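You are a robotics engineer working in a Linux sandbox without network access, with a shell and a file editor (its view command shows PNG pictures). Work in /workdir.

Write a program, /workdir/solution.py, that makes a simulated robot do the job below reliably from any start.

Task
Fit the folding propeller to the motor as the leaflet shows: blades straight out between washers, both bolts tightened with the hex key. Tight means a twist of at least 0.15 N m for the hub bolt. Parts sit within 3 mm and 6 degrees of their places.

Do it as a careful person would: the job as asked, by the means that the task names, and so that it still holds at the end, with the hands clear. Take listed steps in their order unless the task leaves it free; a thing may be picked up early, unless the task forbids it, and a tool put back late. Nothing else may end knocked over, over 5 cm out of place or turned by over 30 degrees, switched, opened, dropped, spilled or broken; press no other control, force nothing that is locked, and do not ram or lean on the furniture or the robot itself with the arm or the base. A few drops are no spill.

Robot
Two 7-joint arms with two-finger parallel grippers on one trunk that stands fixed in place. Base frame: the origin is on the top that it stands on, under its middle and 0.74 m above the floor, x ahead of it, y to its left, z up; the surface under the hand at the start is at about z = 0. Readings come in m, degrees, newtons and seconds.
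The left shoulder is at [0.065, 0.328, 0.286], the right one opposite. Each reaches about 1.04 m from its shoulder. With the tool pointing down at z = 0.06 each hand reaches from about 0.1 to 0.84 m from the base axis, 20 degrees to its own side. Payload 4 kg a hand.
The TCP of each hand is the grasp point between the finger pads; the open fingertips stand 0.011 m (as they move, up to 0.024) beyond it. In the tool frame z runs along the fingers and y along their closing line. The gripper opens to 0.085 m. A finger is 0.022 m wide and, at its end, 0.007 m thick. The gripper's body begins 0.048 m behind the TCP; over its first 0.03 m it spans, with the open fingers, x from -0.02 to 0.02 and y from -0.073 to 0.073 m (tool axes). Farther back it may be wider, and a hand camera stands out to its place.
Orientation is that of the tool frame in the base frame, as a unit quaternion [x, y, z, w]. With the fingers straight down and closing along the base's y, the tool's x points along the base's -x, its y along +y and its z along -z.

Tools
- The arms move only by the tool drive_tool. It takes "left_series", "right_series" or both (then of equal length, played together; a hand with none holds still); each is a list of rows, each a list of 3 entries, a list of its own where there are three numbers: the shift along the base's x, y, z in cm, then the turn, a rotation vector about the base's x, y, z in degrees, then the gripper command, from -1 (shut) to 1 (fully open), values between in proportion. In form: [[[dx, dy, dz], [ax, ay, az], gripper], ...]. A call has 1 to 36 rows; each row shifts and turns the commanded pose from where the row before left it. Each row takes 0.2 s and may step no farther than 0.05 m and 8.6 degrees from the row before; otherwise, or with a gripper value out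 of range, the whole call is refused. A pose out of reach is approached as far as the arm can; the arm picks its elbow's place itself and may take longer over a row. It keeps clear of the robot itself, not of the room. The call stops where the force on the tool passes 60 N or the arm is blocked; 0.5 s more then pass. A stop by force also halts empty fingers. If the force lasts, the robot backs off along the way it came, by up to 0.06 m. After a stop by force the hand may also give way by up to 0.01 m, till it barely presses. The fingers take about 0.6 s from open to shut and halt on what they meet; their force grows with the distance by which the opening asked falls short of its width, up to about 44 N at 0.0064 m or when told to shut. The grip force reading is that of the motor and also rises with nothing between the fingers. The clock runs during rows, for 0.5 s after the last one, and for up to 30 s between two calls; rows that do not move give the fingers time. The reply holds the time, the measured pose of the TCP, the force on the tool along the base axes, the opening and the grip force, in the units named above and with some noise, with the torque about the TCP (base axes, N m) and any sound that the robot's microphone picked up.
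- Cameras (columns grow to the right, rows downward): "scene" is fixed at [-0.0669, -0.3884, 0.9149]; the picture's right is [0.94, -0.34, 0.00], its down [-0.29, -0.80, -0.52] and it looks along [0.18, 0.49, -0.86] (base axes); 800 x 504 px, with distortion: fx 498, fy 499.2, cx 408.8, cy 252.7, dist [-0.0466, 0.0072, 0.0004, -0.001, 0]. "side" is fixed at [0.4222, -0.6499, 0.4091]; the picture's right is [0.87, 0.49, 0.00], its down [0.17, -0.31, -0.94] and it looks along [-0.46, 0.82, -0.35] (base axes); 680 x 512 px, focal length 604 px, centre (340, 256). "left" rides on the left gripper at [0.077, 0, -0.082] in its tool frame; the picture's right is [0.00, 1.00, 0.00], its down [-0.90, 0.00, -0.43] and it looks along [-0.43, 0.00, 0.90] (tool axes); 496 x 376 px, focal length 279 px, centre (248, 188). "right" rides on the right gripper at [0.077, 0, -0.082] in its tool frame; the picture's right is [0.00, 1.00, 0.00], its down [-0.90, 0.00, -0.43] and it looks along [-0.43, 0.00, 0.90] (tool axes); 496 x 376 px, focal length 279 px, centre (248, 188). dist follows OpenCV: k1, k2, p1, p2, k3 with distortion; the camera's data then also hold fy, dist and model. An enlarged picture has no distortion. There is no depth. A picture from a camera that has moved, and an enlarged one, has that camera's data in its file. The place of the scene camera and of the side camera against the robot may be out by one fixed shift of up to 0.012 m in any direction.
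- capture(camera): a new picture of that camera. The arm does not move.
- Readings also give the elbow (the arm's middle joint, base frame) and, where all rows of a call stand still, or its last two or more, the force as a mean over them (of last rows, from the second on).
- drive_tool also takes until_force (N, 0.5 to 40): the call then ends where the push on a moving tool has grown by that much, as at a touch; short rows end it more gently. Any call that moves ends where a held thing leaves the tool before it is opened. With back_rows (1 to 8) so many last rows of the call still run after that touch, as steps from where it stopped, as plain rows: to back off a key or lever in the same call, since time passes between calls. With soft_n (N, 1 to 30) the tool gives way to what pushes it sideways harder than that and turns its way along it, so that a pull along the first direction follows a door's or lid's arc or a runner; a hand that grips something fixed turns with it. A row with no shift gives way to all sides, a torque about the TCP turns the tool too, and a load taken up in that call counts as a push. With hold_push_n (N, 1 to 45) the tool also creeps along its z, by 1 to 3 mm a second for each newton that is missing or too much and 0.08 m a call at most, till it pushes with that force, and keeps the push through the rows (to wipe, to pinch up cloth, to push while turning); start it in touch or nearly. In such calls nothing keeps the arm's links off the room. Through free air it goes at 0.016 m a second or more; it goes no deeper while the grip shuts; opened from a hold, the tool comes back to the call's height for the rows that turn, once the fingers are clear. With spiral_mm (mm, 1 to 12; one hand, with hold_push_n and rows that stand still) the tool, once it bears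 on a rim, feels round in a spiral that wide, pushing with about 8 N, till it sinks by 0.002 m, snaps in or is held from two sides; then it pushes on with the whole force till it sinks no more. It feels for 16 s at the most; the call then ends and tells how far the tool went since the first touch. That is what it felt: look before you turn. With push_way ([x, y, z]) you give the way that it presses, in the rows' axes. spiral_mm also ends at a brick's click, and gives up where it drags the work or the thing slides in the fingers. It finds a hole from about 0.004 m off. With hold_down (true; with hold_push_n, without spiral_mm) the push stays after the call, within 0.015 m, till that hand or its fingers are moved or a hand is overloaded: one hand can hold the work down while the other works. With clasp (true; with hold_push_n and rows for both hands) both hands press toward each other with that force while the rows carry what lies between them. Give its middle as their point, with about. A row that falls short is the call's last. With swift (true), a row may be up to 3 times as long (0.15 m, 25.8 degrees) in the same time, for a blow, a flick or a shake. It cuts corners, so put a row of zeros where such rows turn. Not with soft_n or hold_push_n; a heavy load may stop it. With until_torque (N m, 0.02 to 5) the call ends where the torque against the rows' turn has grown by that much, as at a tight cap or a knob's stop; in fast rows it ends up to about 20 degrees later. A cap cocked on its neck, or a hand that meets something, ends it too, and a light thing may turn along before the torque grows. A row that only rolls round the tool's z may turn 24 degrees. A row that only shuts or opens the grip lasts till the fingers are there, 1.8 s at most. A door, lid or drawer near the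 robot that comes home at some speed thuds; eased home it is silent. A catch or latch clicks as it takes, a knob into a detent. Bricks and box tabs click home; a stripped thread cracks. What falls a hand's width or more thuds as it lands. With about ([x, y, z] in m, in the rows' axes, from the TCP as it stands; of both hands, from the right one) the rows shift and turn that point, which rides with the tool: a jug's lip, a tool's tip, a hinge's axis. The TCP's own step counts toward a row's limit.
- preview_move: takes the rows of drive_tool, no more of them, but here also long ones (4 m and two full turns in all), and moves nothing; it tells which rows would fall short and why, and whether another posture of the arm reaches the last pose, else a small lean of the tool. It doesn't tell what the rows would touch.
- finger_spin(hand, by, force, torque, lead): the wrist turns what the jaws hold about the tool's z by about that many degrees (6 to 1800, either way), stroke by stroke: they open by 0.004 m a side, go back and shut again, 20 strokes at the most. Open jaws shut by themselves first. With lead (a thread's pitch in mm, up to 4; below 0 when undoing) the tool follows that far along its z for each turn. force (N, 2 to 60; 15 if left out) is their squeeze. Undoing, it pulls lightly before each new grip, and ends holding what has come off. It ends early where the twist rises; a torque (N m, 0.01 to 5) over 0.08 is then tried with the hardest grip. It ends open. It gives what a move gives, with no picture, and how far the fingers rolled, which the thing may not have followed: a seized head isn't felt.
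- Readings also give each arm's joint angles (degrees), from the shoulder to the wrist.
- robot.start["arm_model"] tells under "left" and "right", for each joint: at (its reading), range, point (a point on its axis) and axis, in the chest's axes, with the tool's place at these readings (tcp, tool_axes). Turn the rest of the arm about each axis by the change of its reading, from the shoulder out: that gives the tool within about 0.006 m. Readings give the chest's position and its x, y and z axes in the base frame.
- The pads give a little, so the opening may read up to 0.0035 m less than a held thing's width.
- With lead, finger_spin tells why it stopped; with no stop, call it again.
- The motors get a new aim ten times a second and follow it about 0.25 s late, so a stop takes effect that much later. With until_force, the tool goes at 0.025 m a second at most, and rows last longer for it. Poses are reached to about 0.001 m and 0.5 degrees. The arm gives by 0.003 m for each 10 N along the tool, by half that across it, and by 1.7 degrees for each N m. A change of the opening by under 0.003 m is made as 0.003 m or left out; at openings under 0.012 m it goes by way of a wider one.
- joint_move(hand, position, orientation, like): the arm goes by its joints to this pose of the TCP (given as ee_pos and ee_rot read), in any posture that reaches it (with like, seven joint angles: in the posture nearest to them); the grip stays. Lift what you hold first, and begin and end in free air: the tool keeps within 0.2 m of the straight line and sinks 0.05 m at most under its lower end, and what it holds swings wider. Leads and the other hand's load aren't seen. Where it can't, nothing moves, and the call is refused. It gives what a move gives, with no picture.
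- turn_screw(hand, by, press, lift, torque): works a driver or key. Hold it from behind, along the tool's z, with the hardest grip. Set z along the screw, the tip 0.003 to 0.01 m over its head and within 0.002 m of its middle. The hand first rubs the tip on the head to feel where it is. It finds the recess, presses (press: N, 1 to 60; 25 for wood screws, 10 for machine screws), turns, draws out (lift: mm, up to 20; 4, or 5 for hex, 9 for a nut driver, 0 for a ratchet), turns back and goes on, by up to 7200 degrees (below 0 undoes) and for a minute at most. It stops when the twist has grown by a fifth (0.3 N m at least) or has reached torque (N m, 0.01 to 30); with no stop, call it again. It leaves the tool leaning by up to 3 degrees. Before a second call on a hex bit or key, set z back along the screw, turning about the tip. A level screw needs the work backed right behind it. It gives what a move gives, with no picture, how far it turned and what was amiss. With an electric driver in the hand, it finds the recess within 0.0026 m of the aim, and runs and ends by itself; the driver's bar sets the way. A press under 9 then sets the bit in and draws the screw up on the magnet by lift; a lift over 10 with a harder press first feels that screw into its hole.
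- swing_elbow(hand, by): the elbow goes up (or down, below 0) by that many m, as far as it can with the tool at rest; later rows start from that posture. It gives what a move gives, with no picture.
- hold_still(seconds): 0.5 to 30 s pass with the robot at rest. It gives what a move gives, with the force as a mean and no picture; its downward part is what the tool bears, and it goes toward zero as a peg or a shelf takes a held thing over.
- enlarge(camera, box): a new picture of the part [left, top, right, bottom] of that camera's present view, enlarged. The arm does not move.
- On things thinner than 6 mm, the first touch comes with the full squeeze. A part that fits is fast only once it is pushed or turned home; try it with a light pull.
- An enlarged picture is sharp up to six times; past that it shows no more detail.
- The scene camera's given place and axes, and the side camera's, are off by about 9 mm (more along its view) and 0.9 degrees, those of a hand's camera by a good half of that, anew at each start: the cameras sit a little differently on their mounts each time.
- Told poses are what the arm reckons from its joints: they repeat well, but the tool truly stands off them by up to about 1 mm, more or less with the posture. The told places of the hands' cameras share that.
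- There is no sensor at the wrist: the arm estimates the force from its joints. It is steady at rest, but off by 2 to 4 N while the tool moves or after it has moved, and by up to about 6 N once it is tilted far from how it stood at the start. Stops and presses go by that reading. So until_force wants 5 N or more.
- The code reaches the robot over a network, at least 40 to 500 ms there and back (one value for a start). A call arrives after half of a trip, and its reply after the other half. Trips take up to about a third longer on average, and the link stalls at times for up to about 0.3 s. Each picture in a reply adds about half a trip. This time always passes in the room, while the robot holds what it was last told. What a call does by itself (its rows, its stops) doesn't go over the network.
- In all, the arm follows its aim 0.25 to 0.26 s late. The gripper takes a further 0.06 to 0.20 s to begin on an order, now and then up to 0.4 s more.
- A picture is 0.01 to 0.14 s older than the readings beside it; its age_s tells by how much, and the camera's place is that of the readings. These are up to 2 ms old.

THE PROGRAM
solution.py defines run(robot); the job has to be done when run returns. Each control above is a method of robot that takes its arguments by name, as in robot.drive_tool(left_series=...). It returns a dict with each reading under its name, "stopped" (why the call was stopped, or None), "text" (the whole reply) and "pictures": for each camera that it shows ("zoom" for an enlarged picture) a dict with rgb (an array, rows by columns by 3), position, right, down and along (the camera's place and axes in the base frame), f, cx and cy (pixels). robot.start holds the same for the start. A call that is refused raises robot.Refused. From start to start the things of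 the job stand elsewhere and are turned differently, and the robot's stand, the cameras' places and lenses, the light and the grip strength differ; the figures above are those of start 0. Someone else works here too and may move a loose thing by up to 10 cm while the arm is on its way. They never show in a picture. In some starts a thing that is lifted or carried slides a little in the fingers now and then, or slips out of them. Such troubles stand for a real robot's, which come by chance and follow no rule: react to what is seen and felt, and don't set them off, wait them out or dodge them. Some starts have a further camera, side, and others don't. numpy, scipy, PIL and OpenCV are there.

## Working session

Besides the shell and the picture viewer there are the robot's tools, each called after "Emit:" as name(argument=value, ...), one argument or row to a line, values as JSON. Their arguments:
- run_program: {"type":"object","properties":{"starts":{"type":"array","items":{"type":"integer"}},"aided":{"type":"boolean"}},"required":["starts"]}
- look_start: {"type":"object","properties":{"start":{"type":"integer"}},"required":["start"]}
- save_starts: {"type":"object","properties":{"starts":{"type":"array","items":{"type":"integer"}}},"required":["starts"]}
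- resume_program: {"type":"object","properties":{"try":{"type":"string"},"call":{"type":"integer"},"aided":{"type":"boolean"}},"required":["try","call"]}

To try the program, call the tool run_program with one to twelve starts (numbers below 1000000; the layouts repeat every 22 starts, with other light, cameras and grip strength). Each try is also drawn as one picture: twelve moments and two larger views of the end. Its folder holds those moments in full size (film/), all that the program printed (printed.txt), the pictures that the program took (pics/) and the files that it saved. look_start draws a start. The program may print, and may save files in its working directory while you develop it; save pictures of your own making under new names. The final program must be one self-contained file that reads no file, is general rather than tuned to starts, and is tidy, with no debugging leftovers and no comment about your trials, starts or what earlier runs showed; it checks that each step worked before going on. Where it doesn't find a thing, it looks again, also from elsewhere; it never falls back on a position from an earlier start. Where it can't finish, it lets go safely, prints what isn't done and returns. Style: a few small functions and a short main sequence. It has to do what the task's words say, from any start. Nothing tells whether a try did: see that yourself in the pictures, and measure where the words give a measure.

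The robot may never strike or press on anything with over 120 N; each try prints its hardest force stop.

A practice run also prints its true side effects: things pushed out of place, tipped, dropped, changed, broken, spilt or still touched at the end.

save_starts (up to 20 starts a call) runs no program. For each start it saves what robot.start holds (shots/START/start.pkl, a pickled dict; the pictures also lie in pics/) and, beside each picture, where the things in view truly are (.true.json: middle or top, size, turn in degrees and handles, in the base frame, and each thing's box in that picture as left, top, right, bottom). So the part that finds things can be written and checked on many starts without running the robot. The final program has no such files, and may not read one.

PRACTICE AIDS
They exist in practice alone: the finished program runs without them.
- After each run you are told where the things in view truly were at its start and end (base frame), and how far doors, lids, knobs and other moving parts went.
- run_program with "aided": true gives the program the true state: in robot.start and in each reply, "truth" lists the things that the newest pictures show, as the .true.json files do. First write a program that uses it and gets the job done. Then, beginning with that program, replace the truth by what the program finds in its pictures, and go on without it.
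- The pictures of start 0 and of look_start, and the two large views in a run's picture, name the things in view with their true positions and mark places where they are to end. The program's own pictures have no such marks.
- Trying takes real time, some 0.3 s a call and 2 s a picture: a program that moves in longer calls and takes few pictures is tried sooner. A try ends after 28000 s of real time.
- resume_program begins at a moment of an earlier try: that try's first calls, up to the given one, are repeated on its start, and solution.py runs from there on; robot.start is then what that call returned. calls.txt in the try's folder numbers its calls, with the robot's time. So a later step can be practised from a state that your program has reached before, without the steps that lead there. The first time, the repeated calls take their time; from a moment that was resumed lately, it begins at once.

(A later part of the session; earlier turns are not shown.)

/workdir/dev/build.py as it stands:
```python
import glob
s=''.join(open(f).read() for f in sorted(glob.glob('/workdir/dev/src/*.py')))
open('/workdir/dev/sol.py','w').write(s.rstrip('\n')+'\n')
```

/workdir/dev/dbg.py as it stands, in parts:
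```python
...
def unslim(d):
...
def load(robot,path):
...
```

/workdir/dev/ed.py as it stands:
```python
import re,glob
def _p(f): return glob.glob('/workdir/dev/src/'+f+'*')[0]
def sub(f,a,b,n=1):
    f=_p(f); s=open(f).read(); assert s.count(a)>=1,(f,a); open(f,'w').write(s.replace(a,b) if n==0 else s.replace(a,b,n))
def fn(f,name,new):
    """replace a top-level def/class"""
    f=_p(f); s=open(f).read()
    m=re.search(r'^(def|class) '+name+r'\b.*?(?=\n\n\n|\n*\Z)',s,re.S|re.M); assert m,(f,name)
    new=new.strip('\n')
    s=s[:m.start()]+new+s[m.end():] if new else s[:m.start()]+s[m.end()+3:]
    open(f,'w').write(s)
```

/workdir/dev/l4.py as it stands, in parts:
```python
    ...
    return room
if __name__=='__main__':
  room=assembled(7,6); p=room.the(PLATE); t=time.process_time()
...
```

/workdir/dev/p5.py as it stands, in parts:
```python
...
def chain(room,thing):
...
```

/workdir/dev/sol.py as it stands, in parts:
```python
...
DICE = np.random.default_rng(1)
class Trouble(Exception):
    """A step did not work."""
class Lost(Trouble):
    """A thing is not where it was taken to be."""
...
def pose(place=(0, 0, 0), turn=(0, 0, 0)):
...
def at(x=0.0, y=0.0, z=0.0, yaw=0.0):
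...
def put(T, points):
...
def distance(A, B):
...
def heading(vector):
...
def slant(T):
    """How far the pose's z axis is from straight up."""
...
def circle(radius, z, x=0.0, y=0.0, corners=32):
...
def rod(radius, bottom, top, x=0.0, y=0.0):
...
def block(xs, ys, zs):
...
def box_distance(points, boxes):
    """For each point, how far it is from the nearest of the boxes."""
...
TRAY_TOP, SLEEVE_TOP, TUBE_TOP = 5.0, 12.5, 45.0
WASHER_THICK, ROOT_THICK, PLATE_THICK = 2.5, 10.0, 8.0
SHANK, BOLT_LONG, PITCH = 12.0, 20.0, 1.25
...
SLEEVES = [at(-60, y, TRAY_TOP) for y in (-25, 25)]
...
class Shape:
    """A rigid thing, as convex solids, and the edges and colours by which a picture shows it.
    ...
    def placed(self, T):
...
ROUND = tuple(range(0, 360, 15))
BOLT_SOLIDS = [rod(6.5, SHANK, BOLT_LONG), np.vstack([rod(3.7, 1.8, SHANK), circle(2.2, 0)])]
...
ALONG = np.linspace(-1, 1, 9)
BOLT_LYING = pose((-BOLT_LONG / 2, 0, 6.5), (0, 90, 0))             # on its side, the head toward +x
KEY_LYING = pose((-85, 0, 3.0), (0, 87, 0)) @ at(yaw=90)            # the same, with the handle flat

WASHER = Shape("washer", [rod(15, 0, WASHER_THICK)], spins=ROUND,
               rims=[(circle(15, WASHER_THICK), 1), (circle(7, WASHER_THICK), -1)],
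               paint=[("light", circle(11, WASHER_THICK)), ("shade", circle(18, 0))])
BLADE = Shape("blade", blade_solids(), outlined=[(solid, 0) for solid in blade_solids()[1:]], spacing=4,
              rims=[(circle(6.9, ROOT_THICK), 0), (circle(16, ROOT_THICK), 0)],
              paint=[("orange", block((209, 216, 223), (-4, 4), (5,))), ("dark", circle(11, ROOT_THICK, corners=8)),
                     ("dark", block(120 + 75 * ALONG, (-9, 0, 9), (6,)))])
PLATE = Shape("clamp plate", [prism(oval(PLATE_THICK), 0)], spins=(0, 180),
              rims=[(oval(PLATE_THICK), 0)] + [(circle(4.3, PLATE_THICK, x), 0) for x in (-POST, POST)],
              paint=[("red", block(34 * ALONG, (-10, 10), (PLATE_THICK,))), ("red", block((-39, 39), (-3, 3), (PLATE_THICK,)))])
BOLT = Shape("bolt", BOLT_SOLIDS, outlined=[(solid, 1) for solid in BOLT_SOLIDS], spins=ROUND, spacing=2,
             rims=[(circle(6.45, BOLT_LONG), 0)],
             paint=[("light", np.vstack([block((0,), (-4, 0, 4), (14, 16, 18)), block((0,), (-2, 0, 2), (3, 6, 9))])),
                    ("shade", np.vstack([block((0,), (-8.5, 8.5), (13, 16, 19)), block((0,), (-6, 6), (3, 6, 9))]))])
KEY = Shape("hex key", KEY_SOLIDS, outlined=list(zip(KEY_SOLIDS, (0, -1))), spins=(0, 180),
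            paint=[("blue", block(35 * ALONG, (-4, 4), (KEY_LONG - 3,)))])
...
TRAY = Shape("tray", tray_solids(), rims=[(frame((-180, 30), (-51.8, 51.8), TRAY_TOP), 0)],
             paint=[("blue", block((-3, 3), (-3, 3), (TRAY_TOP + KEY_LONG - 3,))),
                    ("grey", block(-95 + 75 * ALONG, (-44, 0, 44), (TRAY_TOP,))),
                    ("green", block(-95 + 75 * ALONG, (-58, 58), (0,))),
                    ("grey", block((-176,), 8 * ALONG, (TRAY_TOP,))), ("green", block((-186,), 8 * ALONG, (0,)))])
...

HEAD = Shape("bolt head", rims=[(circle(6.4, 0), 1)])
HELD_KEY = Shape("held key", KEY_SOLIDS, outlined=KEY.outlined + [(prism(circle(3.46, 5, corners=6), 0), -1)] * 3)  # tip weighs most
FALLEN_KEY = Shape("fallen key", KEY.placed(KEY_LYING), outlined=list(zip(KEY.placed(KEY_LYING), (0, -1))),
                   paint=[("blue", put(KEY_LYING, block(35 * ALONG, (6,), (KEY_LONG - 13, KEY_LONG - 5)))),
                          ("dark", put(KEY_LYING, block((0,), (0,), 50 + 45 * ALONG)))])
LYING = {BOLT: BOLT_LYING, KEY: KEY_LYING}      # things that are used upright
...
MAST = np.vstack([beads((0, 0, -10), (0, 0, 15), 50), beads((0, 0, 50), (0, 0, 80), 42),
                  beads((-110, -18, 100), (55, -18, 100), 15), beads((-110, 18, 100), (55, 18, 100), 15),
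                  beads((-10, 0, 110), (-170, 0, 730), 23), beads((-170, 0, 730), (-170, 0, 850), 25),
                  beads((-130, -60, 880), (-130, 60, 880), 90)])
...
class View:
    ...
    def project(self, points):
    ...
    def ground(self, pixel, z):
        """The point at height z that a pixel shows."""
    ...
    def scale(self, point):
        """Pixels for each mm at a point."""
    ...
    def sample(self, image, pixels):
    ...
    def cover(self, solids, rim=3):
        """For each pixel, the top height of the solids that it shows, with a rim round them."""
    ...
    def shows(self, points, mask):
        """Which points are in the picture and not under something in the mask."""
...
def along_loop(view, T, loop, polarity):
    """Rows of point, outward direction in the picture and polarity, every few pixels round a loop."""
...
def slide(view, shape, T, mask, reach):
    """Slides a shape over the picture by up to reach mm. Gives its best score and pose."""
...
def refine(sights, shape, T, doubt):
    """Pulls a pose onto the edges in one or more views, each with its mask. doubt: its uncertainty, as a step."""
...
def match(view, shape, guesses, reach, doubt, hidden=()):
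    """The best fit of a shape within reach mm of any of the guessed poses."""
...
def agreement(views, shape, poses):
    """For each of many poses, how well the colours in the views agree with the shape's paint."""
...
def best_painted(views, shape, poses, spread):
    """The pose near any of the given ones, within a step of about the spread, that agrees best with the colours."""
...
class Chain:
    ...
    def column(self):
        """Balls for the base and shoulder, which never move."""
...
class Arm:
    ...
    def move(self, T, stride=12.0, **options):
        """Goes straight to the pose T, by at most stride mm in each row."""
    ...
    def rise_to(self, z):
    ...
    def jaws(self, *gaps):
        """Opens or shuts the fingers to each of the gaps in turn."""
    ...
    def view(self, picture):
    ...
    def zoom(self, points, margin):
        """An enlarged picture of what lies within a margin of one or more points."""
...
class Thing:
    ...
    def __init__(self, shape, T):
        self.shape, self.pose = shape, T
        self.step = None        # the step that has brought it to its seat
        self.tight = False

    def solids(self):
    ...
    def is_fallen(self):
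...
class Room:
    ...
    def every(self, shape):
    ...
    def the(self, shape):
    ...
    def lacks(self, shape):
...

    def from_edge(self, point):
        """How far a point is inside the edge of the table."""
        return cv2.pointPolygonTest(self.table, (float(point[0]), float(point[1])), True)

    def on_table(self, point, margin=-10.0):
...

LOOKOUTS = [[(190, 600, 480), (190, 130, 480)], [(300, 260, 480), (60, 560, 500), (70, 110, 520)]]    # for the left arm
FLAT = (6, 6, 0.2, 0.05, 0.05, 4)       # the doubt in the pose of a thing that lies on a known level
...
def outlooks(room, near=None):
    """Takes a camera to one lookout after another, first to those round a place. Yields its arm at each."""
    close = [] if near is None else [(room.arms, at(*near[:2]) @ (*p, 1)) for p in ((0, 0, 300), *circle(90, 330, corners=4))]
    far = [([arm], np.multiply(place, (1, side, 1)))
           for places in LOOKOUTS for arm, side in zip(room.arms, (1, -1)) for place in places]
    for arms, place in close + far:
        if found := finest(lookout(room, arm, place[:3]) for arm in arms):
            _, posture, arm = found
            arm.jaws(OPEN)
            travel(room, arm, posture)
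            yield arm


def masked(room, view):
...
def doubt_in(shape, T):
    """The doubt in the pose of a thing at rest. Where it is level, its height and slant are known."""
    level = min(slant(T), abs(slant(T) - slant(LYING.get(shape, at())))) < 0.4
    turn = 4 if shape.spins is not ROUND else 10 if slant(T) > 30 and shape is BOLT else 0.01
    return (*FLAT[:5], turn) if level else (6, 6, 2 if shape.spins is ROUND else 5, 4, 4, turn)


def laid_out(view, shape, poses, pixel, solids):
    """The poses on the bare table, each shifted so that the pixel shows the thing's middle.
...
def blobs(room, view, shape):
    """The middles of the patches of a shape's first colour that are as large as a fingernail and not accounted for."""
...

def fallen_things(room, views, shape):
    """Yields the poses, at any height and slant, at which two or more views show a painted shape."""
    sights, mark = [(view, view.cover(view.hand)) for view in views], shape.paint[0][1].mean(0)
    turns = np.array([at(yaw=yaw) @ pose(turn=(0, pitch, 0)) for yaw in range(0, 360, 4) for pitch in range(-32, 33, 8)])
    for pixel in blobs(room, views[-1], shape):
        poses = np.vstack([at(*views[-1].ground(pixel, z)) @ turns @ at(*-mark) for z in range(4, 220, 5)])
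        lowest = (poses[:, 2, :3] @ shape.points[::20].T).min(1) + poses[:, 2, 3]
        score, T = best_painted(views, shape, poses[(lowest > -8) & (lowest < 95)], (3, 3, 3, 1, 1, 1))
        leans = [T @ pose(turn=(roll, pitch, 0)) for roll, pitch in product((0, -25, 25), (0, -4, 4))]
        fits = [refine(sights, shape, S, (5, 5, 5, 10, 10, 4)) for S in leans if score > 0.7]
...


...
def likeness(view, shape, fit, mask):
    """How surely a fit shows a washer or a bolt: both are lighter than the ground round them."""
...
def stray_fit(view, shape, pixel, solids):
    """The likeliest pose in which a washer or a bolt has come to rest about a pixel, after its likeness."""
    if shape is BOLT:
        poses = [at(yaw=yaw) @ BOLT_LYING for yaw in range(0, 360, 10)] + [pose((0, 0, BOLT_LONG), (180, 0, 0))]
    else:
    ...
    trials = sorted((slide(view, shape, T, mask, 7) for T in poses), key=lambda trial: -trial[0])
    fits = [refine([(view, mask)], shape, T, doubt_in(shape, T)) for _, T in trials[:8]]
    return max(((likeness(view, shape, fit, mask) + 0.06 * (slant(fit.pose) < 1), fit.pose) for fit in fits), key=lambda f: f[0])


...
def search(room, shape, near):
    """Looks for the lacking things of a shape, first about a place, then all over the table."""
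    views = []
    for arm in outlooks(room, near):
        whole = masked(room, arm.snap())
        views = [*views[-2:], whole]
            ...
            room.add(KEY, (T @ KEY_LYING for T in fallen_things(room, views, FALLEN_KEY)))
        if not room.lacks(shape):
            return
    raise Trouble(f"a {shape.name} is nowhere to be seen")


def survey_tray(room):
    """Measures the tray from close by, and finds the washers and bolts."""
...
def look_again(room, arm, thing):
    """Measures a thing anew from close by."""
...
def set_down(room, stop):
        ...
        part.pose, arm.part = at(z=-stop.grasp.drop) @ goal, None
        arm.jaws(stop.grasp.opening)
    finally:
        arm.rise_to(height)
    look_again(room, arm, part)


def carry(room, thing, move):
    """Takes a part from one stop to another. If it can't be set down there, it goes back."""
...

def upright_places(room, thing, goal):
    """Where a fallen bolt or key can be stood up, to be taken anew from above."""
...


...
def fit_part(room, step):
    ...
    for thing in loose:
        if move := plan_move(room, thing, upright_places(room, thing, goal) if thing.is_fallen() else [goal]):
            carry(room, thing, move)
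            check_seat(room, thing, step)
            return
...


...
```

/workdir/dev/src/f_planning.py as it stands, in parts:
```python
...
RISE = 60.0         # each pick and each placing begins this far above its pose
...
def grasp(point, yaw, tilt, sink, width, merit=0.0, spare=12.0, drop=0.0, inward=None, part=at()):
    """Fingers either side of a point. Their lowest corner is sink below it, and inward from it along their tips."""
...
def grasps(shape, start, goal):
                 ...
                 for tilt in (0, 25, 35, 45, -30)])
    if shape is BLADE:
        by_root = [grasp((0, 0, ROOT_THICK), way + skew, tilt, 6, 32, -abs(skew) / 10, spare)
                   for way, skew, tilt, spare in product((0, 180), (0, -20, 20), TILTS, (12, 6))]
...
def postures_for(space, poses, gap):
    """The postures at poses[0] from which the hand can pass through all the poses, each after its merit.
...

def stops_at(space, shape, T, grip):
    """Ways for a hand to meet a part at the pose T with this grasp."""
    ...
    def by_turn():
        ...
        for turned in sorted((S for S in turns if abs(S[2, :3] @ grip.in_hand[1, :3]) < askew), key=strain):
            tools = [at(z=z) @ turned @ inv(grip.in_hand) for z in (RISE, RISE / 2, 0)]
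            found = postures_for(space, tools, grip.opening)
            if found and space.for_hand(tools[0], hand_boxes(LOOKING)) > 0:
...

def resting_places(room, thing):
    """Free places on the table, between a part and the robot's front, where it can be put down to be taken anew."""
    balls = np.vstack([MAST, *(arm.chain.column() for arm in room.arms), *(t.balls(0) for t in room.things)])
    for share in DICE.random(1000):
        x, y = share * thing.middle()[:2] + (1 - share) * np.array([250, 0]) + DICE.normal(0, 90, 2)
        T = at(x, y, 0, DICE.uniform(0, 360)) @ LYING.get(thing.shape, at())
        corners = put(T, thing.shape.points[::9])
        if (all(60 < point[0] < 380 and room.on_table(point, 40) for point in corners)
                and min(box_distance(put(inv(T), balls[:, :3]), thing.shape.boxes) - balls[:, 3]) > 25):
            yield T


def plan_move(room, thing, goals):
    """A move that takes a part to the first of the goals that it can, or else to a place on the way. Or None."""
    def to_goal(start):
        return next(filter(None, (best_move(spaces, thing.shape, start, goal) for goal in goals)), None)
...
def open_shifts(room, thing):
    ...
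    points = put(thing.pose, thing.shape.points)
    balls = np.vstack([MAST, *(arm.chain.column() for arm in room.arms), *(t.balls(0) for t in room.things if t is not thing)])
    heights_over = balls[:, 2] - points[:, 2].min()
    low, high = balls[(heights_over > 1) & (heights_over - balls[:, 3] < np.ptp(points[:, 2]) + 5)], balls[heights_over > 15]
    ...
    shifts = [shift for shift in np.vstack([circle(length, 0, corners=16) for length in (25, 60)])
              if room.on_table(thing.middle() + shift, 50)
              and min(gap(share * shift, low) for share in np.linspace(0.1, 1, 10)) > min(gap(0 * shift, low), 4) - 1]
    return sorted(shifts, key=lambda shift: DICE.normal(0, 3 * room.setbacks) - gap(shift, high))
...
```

View /tmp/a.png

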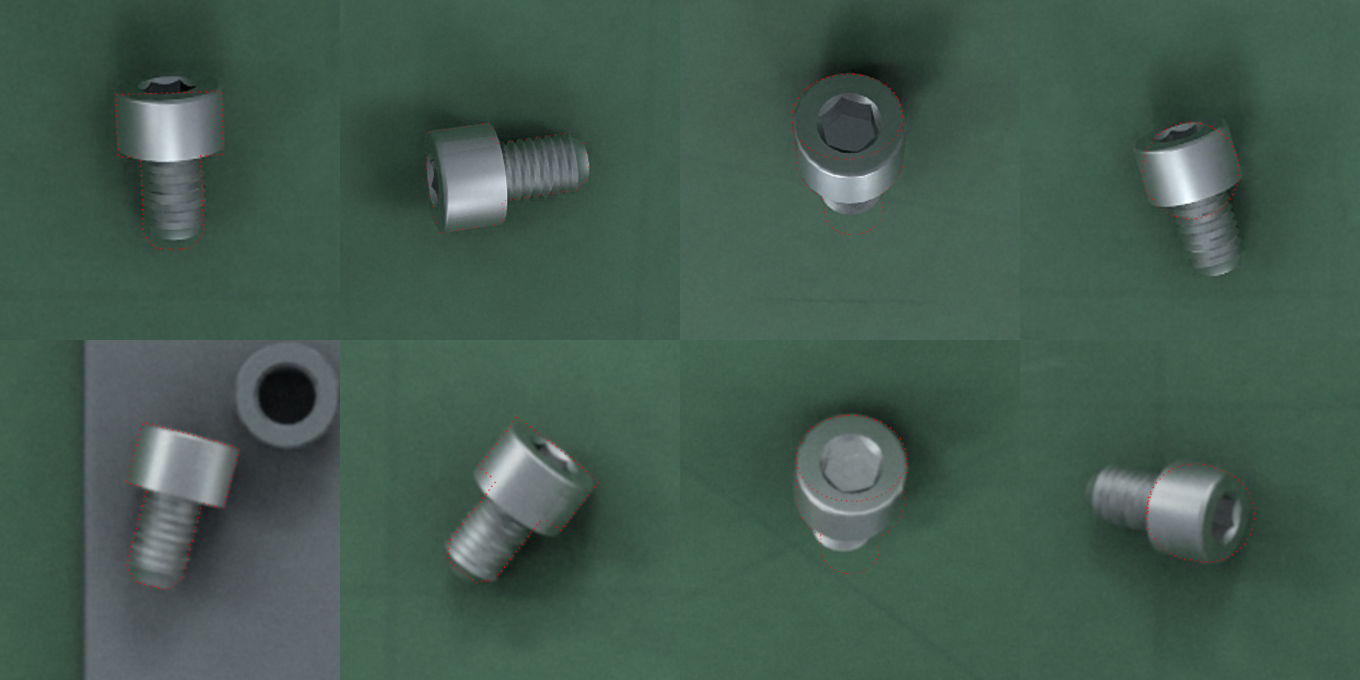

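```bash
cd /workdir/dev; cat > o4.py <<'E'
import pickle,glob,re,sys,sol,dbg
from sol import *
rows=[]
for f in sorted(glob.glob('../runs/05[6-9]*/dbg/*_bolt.pkl')+glob.glob('../runs/06*/dbg/*_bolt.pkl')):
    d=pickle.load(open(f,'rb'))
    if 'pixel' not in d: continue
    v=dbg.unslim(d['view'])
    ts=[t for t in d['truth'] if 'bolt' in t['name'] and norm(v.project(1000*np.array(t['centre']))-d['pixel'])/v.scale(1000*np.array(t['centre']))<14]
    sure,T=stray_fit(v,BOLT,d['pixel'],d['solids'])
    if ts:
        t=ts[0]; e=norm(put(T,(0,0,10))-1000*np.array(t['centre']))
        rows.append((f[8:-9],v.focal,t['tilt'],slant(T),e,sure))
    else: rows.append((f[8:-9],v.focal,-1,slant(T),0,sure))
for big in (0,1):
    R=[r for r in rows if (r[1]>900)==big]
    good=[r for r in R if r[2]>=0]
    print('close' if big else 'far',len(good),'wrong slant',sum(abs(r[2]-r[3])>8 for r in good),'err>2.2',sum(r[4]>2.2 for r in good),'sure',np.percentile([r[5] for r in good],[0,10,50]).round(2),'false',np.sort([r[5] for r in R if r[2]<0])[::-1][:8].round(2))
    if big or len(sys.argv)>1:
        for r in good:
            if abs(r[2]-r[3])>8 or r[4]>2.2 or r[5]<.62: print('  %s f%.0f true %.0f got %.0f err %.1f sure %.2f'%r)
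E
cat > e_tmp.py <<'E'
from ed import *
sub('b','''KEY_LYING = ''','''BOLT_TIPPED = pose((-9.6, 0, 3.1), (0, 74.5, 0))                    # the same, with the tip on the ground
KEY_LYING = ''')
sub('g','''        poses = [at(yaw=yaw) @ BOLT_LYING for yaw in range(0, 360, 10)] + [pose((0, 0, BOLT_LONG), (180, 0, 0))]''',
'''        poses = [at(yaw=yaw) @ T for yaw in ROUND for T in (BOLT_LYING, BOLT_TIPPED)] + [pose((0, 0, BOLT_LONG), (180, 0, 0))]''')
sub('g','''    level = min(slant(T), abs(slant(T) - slant(LYING.get(shape, at())))) < 0.4''',
'''    level = any(abs(slant(T) - slant(S)) < 0.4 for S in (at(), BOLT_LYING, BOLT_TIPPED, KEY_LYING))''')
sub('g','''LOOKOUTS = [[(190, 600, 480), (190, 130, 480)], [(300, 260, 480), (60, 560, 500), (70, 110, 520)]]    # for the left arm''',
'''LOOKOUTS = [[(190, 620, 480), (190, 130, 480)],       # for the left arm
            [(290, 760, 450), (300, 330, 480), (60, 560, 500), (70, 110, 520)]]''')
E
python3 e_tmp.py; python3 build.py; time python3 o4.py
```

```text
far 25 wrong slant 9 err>2.2 5 sure [0.69 0.71 0.79] false [0.65 0.63 0.63 0.62 0.58 0.57 0.57 0.56]
close 47 wrong slant 8 err>2.2 5 sure [0.38 0.69 0.82] false [0.37 0.36 0.36 0.36 0.35 0.31 0.3  0.3 ]
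  056_start1/dbg/015 f1355 true 90 got 74 err 1.8 sure 0.67
  056_start1/dbg/052 f1204 true 89 got 178 err 6.1 sure 0.69
  056_start3/dbg/077 f1378 true 75 got 178 err 6.3 sure 0.68
  056_start3/dbg/080 f1177 true 74 got 74 err 0.8 sure 0.58
  056_start7/dbg/063 f1378 true 74 got 90 err 2.6 sure 0.67
  056_start7/dbg/070 f1055 true 74 got 90 err 1.7 sure 0.38
  056_start7/dbg/082 f1378 true 75 got 90 err 1.2 sure 0.88
  056_start7/dbg/088 f1378 true 75 got 180 err 4.3 sure 0.74
  056_start7/dbg/101 f1342 true 74 got 178 err 6.5 sure 0.74
real	0m58.645s
user	0m58.329s
sys	0m0.200s
```

```bash
cd /workdir/dev; cat > o5.py <<'E'
import pickle,glob,re,sys,sol,dbg
from sol import *
data=[]
for f in sorted(glob.glob('../runs/05[6-9]*/dbg/*_bolt.pkl')+glob.glob('../runs/06*/dbg/*_bolt.pkl')):
    d=pickle.load(open(f,'rb'))
    if 'pixel' not in d or d['view']['f']<900: continue
    v=dbg.unslim(d['view'])
    ts=[t for t in d['truth'] if 'bolt' in t['name'] and norm(v.project(1000*np.array(t['centre']))-d['pixel'])/v.scale(1000*np.array(t['centre']))<14]
    if ts: data.append((f[8:-9],d,v,ts[0]))
def trial(name):
    bad=[];S=[];E=[]
    for f,d,v,t in data:
        sure,T=sol.stray_fit(v,BOLT,d['pixel'],d['solids']); e=norm(put(T,(0,0,10))-1000*np.array(t['centre'])); S.append(sure);E.append(e)
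        if abs(t['tilt']-slant(T))>8 or e>2.2: bad.append('%s:%d>%d'%(f[9:].replace('/dbg/',':'),t['tilt'],slant(T)))
    print(name,np.percentile(S,[0,10,50]).round(2),np.percentile(E,[50,90]).round(2),bad,flush=True)
if __name__=='__main__':
    H,Sh=BOLT_SOLIDS
    BOLT.outlined=[(H,0),(Sh,1)]; trial('head0')
    BOLT.outlined=[(H,0),(Sh,0)]; trial('both0')
    Sh2=np.vstack([rod(3.8,1,SHANK),circle(3,0)]); H2=np.vstack([rod(6.5,SHANK,BOLT_LONG-.6),circle(5.9,BOLT_LONG)])
    BOLT.solids=[H2,Sh2]; BOLT.outlined=[(H2,0),(Sh2,1)]; BOLT.rims=[(circle(6.1,BOLT_LONG),0)]; trial('chamfer')
E
time python3 o5.py
```

```text
head0 [0.35 0.72 0.83] [1.12 5.73] ['1:015:90>74', '1:052:89>177', '2:015:90>176', '3:077:75>177', '3:080:74>178', '3:089:89>177', '7:069:74>178', '7:070:74>90', '7:082:75>89', '7:088:75>177', '7:093:75>178', '7:098:74>90', '7:104:74>177', '7:112:74>177', '8:013:90>74']
both0 [0.39 0.69 0.81] [1.07 5.66] ['1:015:90>74', '1:052:89>177', '1:062:89>177', '2:015:90>176', '3:077:75>177', '7:057:90>177', '7:063:74>90', '7:064:74>90', '7:069:74>178', '7:070:74>89', '7:076:74>179', '7:088:75>177', '7:098:74>90', '7:104:74>177', '7:112:74>177', '7:113:74>177', '8:013:90>74']
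chamfer [0.36 0.69 0.79] [1.16 6.08] ['1:015:90>74', '1:052:89>177', '1:061:90>176', '3:084:75>177', '3:088:89>177', '3:089:89>177', '7:057:90>177', '7:063:74>90', '7:064:74>175', '7:069:74>178', '7:070:74>89', '7:076:74>179', '7:088:75>175', '7:092:75>178', '7:093:75>178', '7:104:74>177', '7:107:74>177', '7:112:74>177', '7:113:74>177', '8:013:90>74']
real	1m11.401s
user	1m11.409s
sys	0m0.148s
```

```bash
cd /workdir/dev; cat > o6.py <<'E'
from o5 import *
import o5
P=dict(pen=.25,inner=0,n=8)
def stray_fit(view, shape, pixel, solids):
    poses = [at(yaw=yaw) @ T for yaw in ROUND for T in (BOLT_LYING, BOLT_TIPPED)] + [pose((0, 0, BOLT_LONG), (180, 0, 0))]
    poses = laid_out(view, shape, poses, pixel, solids)
    mask = view.cover(view.hand + [solid for solid in solids if solid[:, 2].max() > poses[0][2, 3] + 7])
    trials = sorted((slide(view, shape, T, mask, 7) for T in poses), key=lambda trial: -trial[0])
    fits = [refine([(view, mask)], shape, T, doubt_in(shape, T)) for _, T in trials[:P['n']]]
    return max(((likeness(view, shape, fit, mask)+P.get('q',0)*fit.quality - P['pen'] * (slant(fit.pose) >150), fit.pose) for fit in fits), key=lambda f: f[0])
sol.stray_fit=stray_fit
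def model_edges(view, shape, T, mask):
    facing = not shape.solids or T[:3, 2] @ (view.camera[:3, 3] - T[:3, 3]) > 0.25 * distance(view.camera, T)
    rows = [along_loop(view, T, loop, polarity) for loop, polarity in shape.rims if facing]
    hulls = [view.project(put(T, solid)).astype(np.float32) for solid, _ in shape.outlined]
    whole = view.cover(shape.placed(T), 0) if hulls else None
    for i,((solid, polarity), pixels) in enumerate(zip(shape.outlined, hulls)):
        edge = along_loop(view, T, solid[cv2.convexHull(pixels, returnPoints=False)[:, 0]], polarity)
        if len(edge):
            beyond = view.project(put(T, edge[:, :3])) + 3 * edge[:, 3:5]
            rows.append(edge[(view.sample(whole, beyond[None])[0] == 0)|(i==0 and bool(P['inner']))])
    rows = np.vstack(rows + [np.zeros((0, 6))])
    return rows[view.shows(put(T, rows[:, :3]), mask)]
sol.model_edges=model_edges
trial('pen')
P.update(q=1); trial('q')
P.update(inner=1); trial('inner')
BOLT.rims=[(circle(6.1,BOLT_LONG),0),(circle(3.3,BOLT_LONG),0)]; trial('socket')
E
time python3 o6.py
```

```text
pen [0.38 0.66 0.82] [0.82 1.38] ['1:015:90>74', '7:063:74>90', '7:070:74>89', '7:082:75>89']
q [1.05 1.24 1.56] [0.77 1.28] ['1:015:90>74', '7:063:74>90', '7:082:75>89']
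inner [1.12 1.35 1.59] [0.76 1.3 ] ['1:015:90>74', '7:082:75>89', '8:013:90>74']
socket [1.06 1.31 1.52] [0.76 1.34] ['1:015:90>74', '3:070:74>89', '7:082:75>89', '8:013:90>74']
real	1m17.930s
user	1m17.960s
sys	0m0.152s
```

```bash
cd /workdir/dev; cat > e_tmp.py <<'E'
from ed import *
sub('g','''    fits = [refine([(view, mask)], shape, T, doubt_in(shape, T)) for _, T in trials[:8]]
    return max(((likeness(view, shape, fit, mask) + 0.06 * (slant(fit.pose) < 1), fit.pose) for fit in fits), key=lambda f: f[0])''',
'''    fits = [refine([(view, mask)], shape, T, doubt_in(shape, T)) for _, T in trials[:10]]
    fits = [(likeness(view, shape, fit, mask) + 0.06 * (slant(fit.pose) < 1), fit) for fit in fits]
    sure, fit = max(fits, key=lambda f: f[0] + f[1].quality - 0.5 * (slant(f[1].pose) > 150))     # a bolt's head alone fits any way up
    return sure, fit.pose''')
E
python3 e_tmp.py; python3 build.py; cd ..; awk '/STEP 15 /,/STEP 18 /' runs/056_start1/trace.txt | cut -c1-170; awk '/STEP 26 /,/STEP 28 /' runs/056_start1/trace.txt | cut -c1-170; cat dev/src/i_key.py
```

```text
[443] STEP 15 tighten a bolt 10 t 909 cpu 100
[443]  pick hex key l m-10.3 t-25 yaw-90 at [ 94. 599.   5.] w 18 30.0
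[446]    #73 look_again hex key q0.73 n139 [ 2.2  0.4 -0.  -0.  -0.   0.3] TRUE-seen [-1.3  0.3  0. ] yaw -0.1 tilt 0.0
[449]    feel False short 0.2 F [-2.  0. -1.] 
[451] STOPPED drive_tool stopped in row 5 (left hand): the held thing left the tool; the commanded pose is now the measured one
[451] !! in pick : a hex key is lost
[451] search hex key [ 96. 600. 160.]
[452] TEXT heard: thud
[457]    #75 fallen fallen key 2 [ 24. 752.   2.] slant 2.7
[457] found [ 23. 742.  10.] slant 90 TRUE-seen [ 0.5  0.2 -0.8] yaw 0.1 tilt 90.0
[457] STEP 16 put the key in its tube 10 t 941 cpu 103
[457]  pick hex key l m-10.8 t-30 yaw84 at [ 33. 836.   9.] w 6.5 16.5
[463]    #76 look_again hex key q0.93 n231 [ 0.1 -0.3 -1.6 -1.1 -0.2 -0.1] TRUE-seen [ 0.5  0.5 -0.2] yaw 0.2 tilt 90.0
[466]    feel False short 0.1 F [ 0. -1. -0.] 
[468]    gap 6.8
[468]  set l m-7.3 t60 yaw-0 at [ 96. 600.   6.]
[474]    aside 20
[476]    #77 line_up bores q0.69 n45 [-0.6 -0.6 -0.  -0.  -0.  -0. ] 
[478]    #78 check_key_hold held key q0.96 n230 [ 1.1  0.3 -1.3  0.1 -1.2  0.3] TRUE-seen [0.1 0.7 0.4] yaw 0.0 tilt 1.0
[480]    feel False short -0.8 F [-3.  1.  1.] z 4.8
[484]    #79 look_again hex key q0.30 n138 [-0.6  0.7 -0.  -0.   0.   0.2] TRUE-seen [-10.3 -12.1  31. ] yaw 29.0 tilt 17.0
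[484] !! in set_down : a hex key is lost
[484] search hex key [ 95. 599. 100.]
[495]    #86 fallen hex key 3 [ 69. 593.  33.] slant 13.6
[495] found [ 64. 571. 126.] slant 14 TRUE-seen [13.   3.7  2.9] yaw -0.0 tilt 24.0
[495] STEP 17 put the key in its tube 10 t 1013 cpu 113
[495]  pick hex key l m-12.3 t-3 yaw-74 at [ 69. 593.  33.] w 18 30.0
[499]    #87 look_again hex key q0.64 n146 [-1.8  8.1  7.3  2.9  0.6  0.1] TRUE-seen [14.1 -1.5 -3.7] yaw -0.2 tilt 24.0
[499] !! in pick : the hex key has moved
[499] STEP 18 put the key in its tube 10 t 1025 cpu 113
[582] STEP 26 put the key in its tube 10 t 1200 cpu 127
[582]  pick hex key l m-16.6 t0 yaw-74 at [ 57. 597.  40.] w 18 30.0
[584]    #119 look_again hex key q0.70 n137 [ 3.9 -5.3  1.8 -1.7 -1.5 -0.3] TRUE-seen [16.5  3.1 -5.8] yaw 0.1 tilt 26.0
[587]    feel False short -0.1 F [-1. -0. -2.] 
[589]    gap 18.7
[589]  set l m-11.4 t-15 yaw-90 at [ 95. 599.   5.]
[592]    #120 line_up bores q0.79 n43 [ 0.4  0.1 -0.  -0.   0.   0. ] 
[594]    #121 check_key_hold held key q0.62 n85 [  0.9 -36.    0.4 -16.4  -0.6  -0.8] TRUE-seen [ 7.6 15.4 -8.5] yaw 2.2 tilt 8.0
[596]    #122 check_key_hold held key q0.56 n90 [  1.3 -34.6   2.6 -16.5  -0.4  -0. ] TRUE-seen [  7.2  14.  -10.5] yaw 1.3 tilt 7.0
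[598]    #123 check_key_hold held key q0.62 n85 [  1.2 -37.1  -1.3 -16.4  -0.7  -1. ] TRUE-seen [ 6.7 16.7 -7.3] yaw 2.4 tilt 7.0
[600]    #124 check_key_hold held key q0.67 n89 [  0.7 -35.9   0.8 -16.5  -0.4  -0.6] TRUE-seen [ 6.8 15.4 -9.5] yaw 1.9 tilt 7.0
[602]    #125 check_key_hold held key q0.64 n163 [ 1.2  0.3 -9.8  1.9  0.   1.2] TRUE-seen [ 6.5 -1.6 -0.3] yaw 0.1 tilt 7.0
[604]    feel True short 11.5 F [ 0. -1. -1.] z 15.5
[608]    #126 look_again hex key q0.11 n137 [ 5.8 -3.3  0.   0.  -0.  -0.2] TRUE-seen [-153.1  -40.3  -57. ] yaw -80.6 tilt 90.0
[608] !! in set_down : a hex key is lost
[608] search hex key [ 95. 600. 100.]
[618]    #132 fallen fallen key 3 [-56. 580.   0.] slant 0.0
[618] found [-58. 590.   8.] slant 87 TRUE-seen [0.8 0.3 2.8] yaw 0.8 tilt 90.0
[618] STEP 27 put the key in its tube 10 t 1260 cpu 137
[618]  pick hex key l m-25.7 t57 yaw98 at [-44. 495.   3.] w 6.5 16.5
[622]    #133 look_again hex key q0.80 n136 [ 1.7  0.3 -0.  -0.  -0.   0.5] TRUE-seen [-0.4  0.   2.8] yaw 0.3 tilt 90.0
[625]    feel False short 0.1 F [-4.  0.  0.] 
[627]    gap 6.8
[627]  set l m-15.4 t-30 yaw180 at [ 95. 600.   6.]
[638]    #134 line_up bores q0.63 n60 [-0.4  0.1 -0.  -0.  -0.  -0. ] 
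[640]    #135 check_key_hold held key q0.97 n109 [ 6.9 -0.4 -1.  -0.1 -1.8 -0.1] TRUE-seen [-1.1  0.4  0.6] yaw 0.4 tilt 5.0
[642]    feel False short -1.2 F [-2.  2. -1.] z 4.3
[646]    #136 look_again hex key q0.33 n168 [-7.6  0.1 -0.  -0.   0.   0.6] TRUE-seen [-1.3  0.3 30. ] yaw -0.4 tilt 9.0
[646] !! in set_down : a hex key is lost
[646] search hex key [ 95. 600. 100.]
[652]    #137 fallen hex key 2 [ 91. 598.   5.] slant 0.0
[652] found [ 91. 598. 100.] slant 0 TRUE-seen [2.  0.6 0. ] yaw -0.1 tilt 3.0
[652] STEP 28 put the key in its tube 10 t 1331 cpu 141
# ---------------------------------------------------------------- key work

SOCKET = 4.8        # depth of the hexagon in a bolt's head
PLAY = 8.0          # how far the key turns from the middle of the hexagon before it drives
TWIST = 0.45        # N m; three times what is asked, since the arm reads a twist only roughly

Sweep = namedtuple("Sweep", "merit angle pose posture")     # pose: the key's at the start of a stroke


def widest_sweep(space, bolt, stop):
    """The widest clockwise stroke that the hand can make with the key on a bolt's head, or None."""
    keys = [at(*bolt.pose[:3, 3]) @ at(z=BOLT_LONG - SOCKET - 4, yaw=-yaw) for yaw in ROUND]
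    tools = [T @ inv(stop.grasp.in_hand) for T in keys]
    free = [bool(postures_for(space, [T], stop.grasp.width)) for T in tools]
    for angle in (180, 120, 60):
        sweeps = []
        for first in range(len(ROUND)):
            run = np.arange(first, first + angle // 15 + 2) % len(ROUND)
            poses = [at(z=RISE / 2) @ tools[first]] + [tools[i] for i in (*run[::2], run[-1])]
            for merit, posture in postures_for(space, poses, stop.grasp.width) if all(free[i] for i in run) else ():
                if merit > -7 - space.room.setbacks:
                    sweeps.append(Sweep(merit - effort(posture, stop.posture) - 900 / angle, angle, keys[first], posture))
        if sweeps:
            return finest(sweeps)
    return None


def plan_key(room, bolts):
    """A stop at which to take the key, and the sweep for each of the bolts (None where there is none)."""
    key, plans = room.the(KEY), []
    for arm, grip in product(room.arms, grasps(KEY, key.pose, key.pose)):
        space = Space(room, arm, without=key)
        if stop := finest(stops_at(space, KEY, key.pose, grip)):
            sweeps = [widest_sweep(space, bolt, stop) for bolt in bolts]
            if any(sweeps):
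                plans.append((stop.merit + sum(sweep.merit if sweep else -100 for sweep in sweeps), stop, sweeps))
    if not plans:
        raise Trouble("neither arm can work the key")
    return finest(plans)[1:]


def turn_key(arm, axis, *marks, **options):
    """Takes the key through marks of yaw and height about an upright axis. Tells whether it was stopped."""
    now = inv(axis) @ arm.aim @ arm.in_hand
    z, yaw, tools = now[2, 3], marks[0][0] + (heading(now[:, 0]) - marks[0][0] + 160) % 360 - 160, [arm.aim]
    for next_yaw, next_z in marks:
        count = int(max(abs(next_yaw - yaw) / 8, abs(next_z - z) / 4)) + 1
        tools += [axis @ at(0, 0, *mark) @ inv(arm.in_hand) for mark in np.linspace((z, yaw), (next_z, next_yaw), count + 1)[1:]]
        yaw, z = next_yaw, next_z
    return bool(arm.drive([step_between(a, b) for a, b in zip(tools, tools[1:])], **options))


def touch(arm, place, start, depth):
    """Lowers the key's tip at a place, from the height start, till it touches. Gives the height that it comes to."""
    arm.bring(place @ at(z=start))
    feel_down(arm, depth)
    return arm.held[2, 3]


def bears_twist(arm, axis, idle):
    """Turns on by small steps, and tells whether the bolt comes to hold against the whole twist."""
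    yaw, z = heading((inv(axis) @ arm.held)[:, 0]), arm.held[2, 3]
    for turned in range(3, 25, 3):
        turn_key(arm, axis, (yaw - turned, z))
        twist = abs(arm.moment[2] - idle)
        if twist > TWIST:
            break
    turn_key(arm, axis, (yaw + PLAY / 2, z))
    return twist > TWIST


def find_head(room, arm, bolt, sweep):
    """Finds a bolt by eye and by touch. Gives its axis, and the heights of the plate and of its head."""
    plate = room.the(PLATE)
    seat, floor = seat_on(plate, sweep.pose), plate.pose[2, 3] + PLATE_THICK
    travel(room, arm, sweep.posture)
    line_up(room, arm, plate, at(z=14) @ seat)
    axis, above = plate.pose @ seat, floor + 20
    inward, axis[2, 3] = (plate.pose - axis)[:2, 3] / POST, 0
    short = floor - touch(arm, at(*20 * inward) @ axis, above, 28)
    sight = (arm.held - arm.tool @ arm.mount)[:3, 3]        # the tip was seen along this line, and is now felt on it
    arm.in_hand = inv(arm.tool) @ at(*sight * short / sight[2]) @ arm.held
    arm.rise_to(arm.tool[2, 3] + 20)
    top = touch(arm, at(*4.5 * inward) @ axis, above, 15)
    arm.rise_to(arm.tool[2, 3] + above - top)
    arm.bring(axis @ at(7, 0, above))
    view = arm.zoom(put(axis, (0, 0, top)), 18)
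    head = match(view, HEAD, [axis @ at(z=top)], 7, (2, 2, 0.05, 0.01, 0.01, 0.01), arm.part.solids())
    if head.quality < 0.6:
        raise Lost(bolt)
    return at(*(head.pose - axis)[:2, 3]) @ axis, floor, top


def tighten(arm, angle, axis, floor, top):
    """Drives one bolt home stroke by stroke. Tells whether it is down on the plate and tight.

    The bolt's axis is known better than the key's tip, so each time the tip finds the socket its place in the hand is set right.
    """
    lowest, misses, in_hand = floor + BOLT_LONG - SHANK - SOCKET, 0, arm.in_hand
    for _ in range(80 if top > floor + 6 else 0):
        arm.in_hand = in_hand @ at(*PECKS[misses])
        z, idle = touch(arm, axis, top + 2, SOCKET + 5), arm.moment[2]
        if not max(lowest, top - SOCKET) - 2 < z < top + 1.5 or misses == 20:
            break       # the key is beside the head, or has slid in the fingers
        if top - z > 0.6:
            inside, off_axis = top - z > 3, (inv(axis) @ arm.held)[:2, 3]
            if turn_key(arm, axis, (-angle - PLAY, z + 0.3 if inside else z - 2.2), until_torque=TWIST):
                return bears_twist(arm, axis, idle) and arm.held[2, 3] < lowest + 1.5
            if not inside:
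                feel_down(arm, 4)
                z = arm.held[2, 3]
            turn_key(arm, axis, (-angle, z + 0.3), (-angle, top + 3), (0, top + 3))
            if top - z > 3:
                top, in_hand, misses = z + SOCKET - angle / 360 * PITCH, arm.in_hand @ at(*-off_axis / 2), -1
        else:
            arm.bring(axis @ at(z=top + 3))
        misses += 1
    return False


def key_round(room, step):
    """Takes the key, tightens those of the loose bolts that it can, and puts it back."""
    key, loose = room.the(KEY), [bolt for bolt in room.every(BOLT) if not bolt.tight]
    stop, sweeps = plan_key(room, loose)
    arm, home = stop.arm, pick(room, key, stop)
    try:
        for bolt, sweep in zip(loose, sweeps):
            for _ in range(4 if sweep else 0):
                try:
                    bolt.tight = tighten(arm, sweep.angle, *find_head(room, arm, bolt, sweep))
                finally:
                    arm.rise_to((at(z=RISE / 2) @ sweep.pose @ inv(stop.grasp.in_hand))[2, 3])
                if bolt.tight:
                    break
    finally:
        if arm.part:
            set_down(room, home)
            check_seat(room, key, step)
```

```bash
cd /workdir/dev; cat > e_tmp.py <<'E'
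from ed import *
sub('b','''KEY_LYING = ''','''BLADE_ROLLED = pose((0, 0, 2.2), (-12.5, 2.5, 0))                   # how a blade seems to rest when it lies upside down
KEY_LYING = ''')
sub('b','''HEAD = Shape(''','''BLANK_FACE = Shape("underside", paint=[("red", block(12 * ALONG, 3.5 * ALONG, (PLATE_THICK,)))])     # where the plate says TOP
HEAD = Shape(''')
sub('e','''        self.tight = False
''','''        self.face_up = True     # None while it is not known
        self.tight = False
''')
sub('g','''for p in ((0, 0, 300), *circle(90, 330, corners=4))]''','''for p in ((0, 0, 300), *circle(120, 320, corners=4))]''')
fn('g','fallen_things','''def best_lean(views, shape, T):
    """The best fit in several views, at any slant, that leaves a shape's first colour about where the pose T has it."""
    sights, mark = [(view, view.cover(view.hand)) for view in views], at(*shape.paint[0][1].mean(0))
    leans = product(range(-48, 49, 8 if shape is KEY else 24), (0, -4, 4))
    guesses = [T @ mark @ pose(turn=(roll, pitch, 0)) @ inv(mark) for roll, pitch in leans]
    for _ in range(3):
        fit = max((refine(sights, shape, S, (5, 5, 5, 10, 10, 4)) for S in guesses), key=lambda fit: fit.quality)
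        guesses = [fit.pose]
    level = refine(sights, shape, at(*fit.pose[:2, 3], TRAY_TOP * (shape is KEY), heading(fit.pose[:, 0])), FLAT)
    return level if level.quality > fit.quality - 0.1 and fit.pose[2, 3] < 12 else fit


def fallen_things(room, views, shape):
    """Yields the poses, at any height and slant, at which two or more views show a painted shape."""
    mark = shape.paint[0][1].mean(0)
    turns = np.array([at(yaw=yaw) @ pose(turn=(0, pitch, 0)) for yaw in range(0, 360, 4) for pitch in range(-32, 33, 8)])
    for pixel in blobs(room, views[-1], shape):
        poses = np.vstack([at(*views[-1].ground(pixel, z)) @ turns @ at(*-mark) for z in range(4, 220, 5)])
        lowest = (poses[:, 2, :3] @ shape.points[::20].T).min(1) + poses[:, 2, 3]
        score, T = best_painted(views, shape, poses[(lowest > -8) & (lowest < 95)], (3, 3, 3, 1, 1, 1))
        if score > 0.7 and (fit := best_lean(views, shape, T)).quality > 0.6:
            yield fit.pose


def look_round(room, thing):
    """Measures a large thing from all sides, and tells a blade's or the plate's faces apart."""
    points, lying = put(thing.pose, thing.shape.points), thing.is_fallen()
    views = [masked(room, arm.zoom(points, 40)) for arm in islice(outlooks(room, thing.middle()), 5)]
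    shape, turned = (FALLEN_KEY, KEY_LYING) if lying else (thing.shape, at())
    thing.pose = best_lean(views, shape, thing.pose @ inv(turned)).pose @ turned
    if shape is PLATE:
        thing.face_up = max(agreement([view], BLANK_FACE, thing.pose[None]) for view in views) < 0.85
    elif shape is BLADE and room.room_round(thing) > 4:
        level = at(*thing.pose[:2, 3], 0, heading(thing.pose[:, 0]))
        votes = [sum(match(view, BLADE, [T], 6, FLAT).quality for view in views) for T in (level, level @ BLADE_ROLLED)]
        thing.face_up = votes[0] > votes[1]
        thing.pose = level if thing.face_up else level @ BLADE_ROLLED
    elif shape is BLADE:
        thing.face_up = None        # only on the bare table does it show
''')
sub('g','''    views = []
    for arm in outlooks(room, near):
        whole = masked''','''    views, known = [], len(room.things)
    for arm in outlooks(room, near):
        whole = masked''')
sub('g','''        if not room.lacks(shape):
            return
    raise Trouble(f"a {shape.name} is nowhere to be seen")''','''        if not room.lacks(shape):
            break
    else:
        raise Trouble(f"a {shape.name} is nowhere to be seen")
    for thing in room.things[known:] if shape not in (WASHER, BOLT) else ():
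        look_round(room, thing)''')
sub('e','''    def from_edge(self, point):''','''    def balls(self, but=None):
        """Balls for all that stands on the table."""
        things = [thing.balls(0) for thing in self.things if thing is not but]
        return np.vstack([MAST, *(arm.chain.column() for arm in self.arms), *things])

    def room_round(self, thing, T=None):
        """How far a thing is, or would be at the pose T, from everything else."""
        balls = self.balls(but=thing if T is None else None)
        return min(box_distance(put(inv(thing.pose if T is None else T), balls[:, :3]), thing.shape.boxes) - balls[:, 3])

    def from_edge(self, point):''')
fn('f','resting_places','''def resting_places(room, thing):
    """Free places on the table, between a part and the robot's front, where it can be put down to be taken anew."""
    for share in DICE.random(1000):
        x, y = share * thing.middle()[:2] + (1 - share) * np.array([250, 0]) + DICE.normal(0, 90, 2)
        T = at(x, y, 0, DICE.uniform(0, 360)) @ LYING.get(thing.shape, at())
        corners = put(T, thing.shape.points[::9])
        if all(60 < point[0] < 380 and room.on_table(point, 40) for point in corners) and room.room_round(thing, T) > 25:
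            yield T


def on_end(shape, place):
    """The pose in which a blade or the plate stands on its end, past the upright, and will fall on a place turned over."""
    T = place @ at(shape.points[:, 0].max()) @ pose(turn=(0, 68, 0)) @ at(-shape.points[:, 0].max()) @ pose(turn=(180, 0, 0))
    return at(z=-put(T, shape.points)[:, 2].min()) @ T
''')
sub('f','''    balls = np.vstack([MAST, *(arm.chain.column() for arm in room.arms), *(t.balls(0) for t in room.things if t is not thing)])
''','''    balls = room.balls(but=thing)
''')
sub('f','''              if room.on_table(thing.middle() + shift, 50)
''','''              if min(map(room.from_edge, points[::9] + shift)) > min(35, *map(room.from_edge, points[::9]))
''')
sub('f','''    if shape is BLADE:
        by_root''','''    if shape is BLADE and slant(goal) > 90 or shape is PLATE and slant(goal) > 90:
        middle, width = ((0, 0, ROOT_THICK), 32) if shape is BLADE else ((22, 0, PLATE_THICK), 34)
        return [grasp(middle, 180 * (shape is BLADE), tilt, 7, width) for tilt in (45, 50, 55)]
    if shape is BLADE:
        by_root''')
sub('f','''            tools = [at(z=z) @ turned @ inv(grip.in_hand) for z in (RISE, RISE / 2, 0)]
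            found = postures_for(space, tools, grip.opening)''','''            tools = [at(z=z) @ turned @ inv(grip.in_hand) for z in (RISE, RISE / 2, 0)]
            found = postures_for(space, tools + way_out(shape, turned, grip), grip.opening)''')
sub('f','''def stops_at(space''','''def way_out(shape, T, grip):
    """The poses through which the hand leaves a part at the pose T, if it can't just rise: from under the key's handle."""
    under_handle = shape is KEY and slant(T) < 30 and grip.width < 10
    return [T @ inv(grip.in_hand) @ at(z=-back) for back in (35, 70) if under_handle]


def stops_at(space''')
sub('h','''        arm.jaws(stop.grasp.opening)
    finally:''','''        arm.jaws(stop.grasp.opening)
        for T in way_out(part.shape, goal, stop.grasp):
            arm.move(T)
    finally:''')
fn('h','upright_places','''def next_places(room, thing, goal):
    """Where a part may go next: to its goal, or to where it is stood up, turned over or looked at first."""
    if thing.is_fallen() and thing.shape is KEY:
        return [goal @ at(yaw=yaw) for yaw in range(0, 180, 30)]
    if thing.is_fallen():
        sleeves = [room.the(TRAY).pose @ T for T in SLEEVES]
        return [T for T in sleeves if all(distance(T, bolt.pose) > 5 for bolt in room.every(BOLT))]
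    if thing.face_up:
        return [goal]
    return [T if thing.face_up is None else on_end(thing.shape, T) for T in islice(resting_places(room, thing), 40)]
''')
sub('h','''upright_places(room, thing, goal) if thing.is_fallen() else [goal]):
            carry(room, thing, move)
''','''next_places(room, thing, goal)):
            carry(room, thing, move)
''')
sub('h','''        arm.rise_to(height)
    look_again(room, arm, part)''','''        arm.rise_to(height)
    if not part.face_up:
        raise Lost(part)        # it has to be looked at from all sides
    look_again(room, arm, part)''')
E
python3 e_tmp.py; python3 build.py; grep -n 'shape is BLADE and slant' -A3 src/f_planning.py; cat ed.py
```

```text
54:    if shape is BLADE and slant(goal) > 90 or shape is PLATE and slant(goal) > 90:
55-        middle, width = ((0, 0, ROOT_THICK), 32) if shape is BLADE else ((22, 0, PLATE_THICK), 34)
56-        return [grasp(middle, 180 * (shape is BLADE), tilt, 7, width) for tilt in (45, 50, 55)]
57-    if shape is BLADE:
import re,glob
def _p(f): return glob.glob('/workdir/dev/src/'+f+'*')[0]
def sub(f,a,b,n=1):
    f=_p(f); s=open(f).read(); assert s.count(a)>=1,(f,a); open(f,'w').write(s.replace(a,b) if n==0 else s.replace(a,b,n))
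def fn(f,name,new):
    """replace a top-level def/class"""
    f=_p(f); s=open(f).read()
    m=re.search(r'^(def|class) '+name+r'\b.*?(?=\n\n\n|\n*\Z)',s,re.S|re.M); assert m,(f,name)
    new=new.strip('\n')
    s=s[:m.start()]+new+s[m.end():] if new else s[:m.start()]+s[m.end()+3:]
    open(f,'w').write(s)
```

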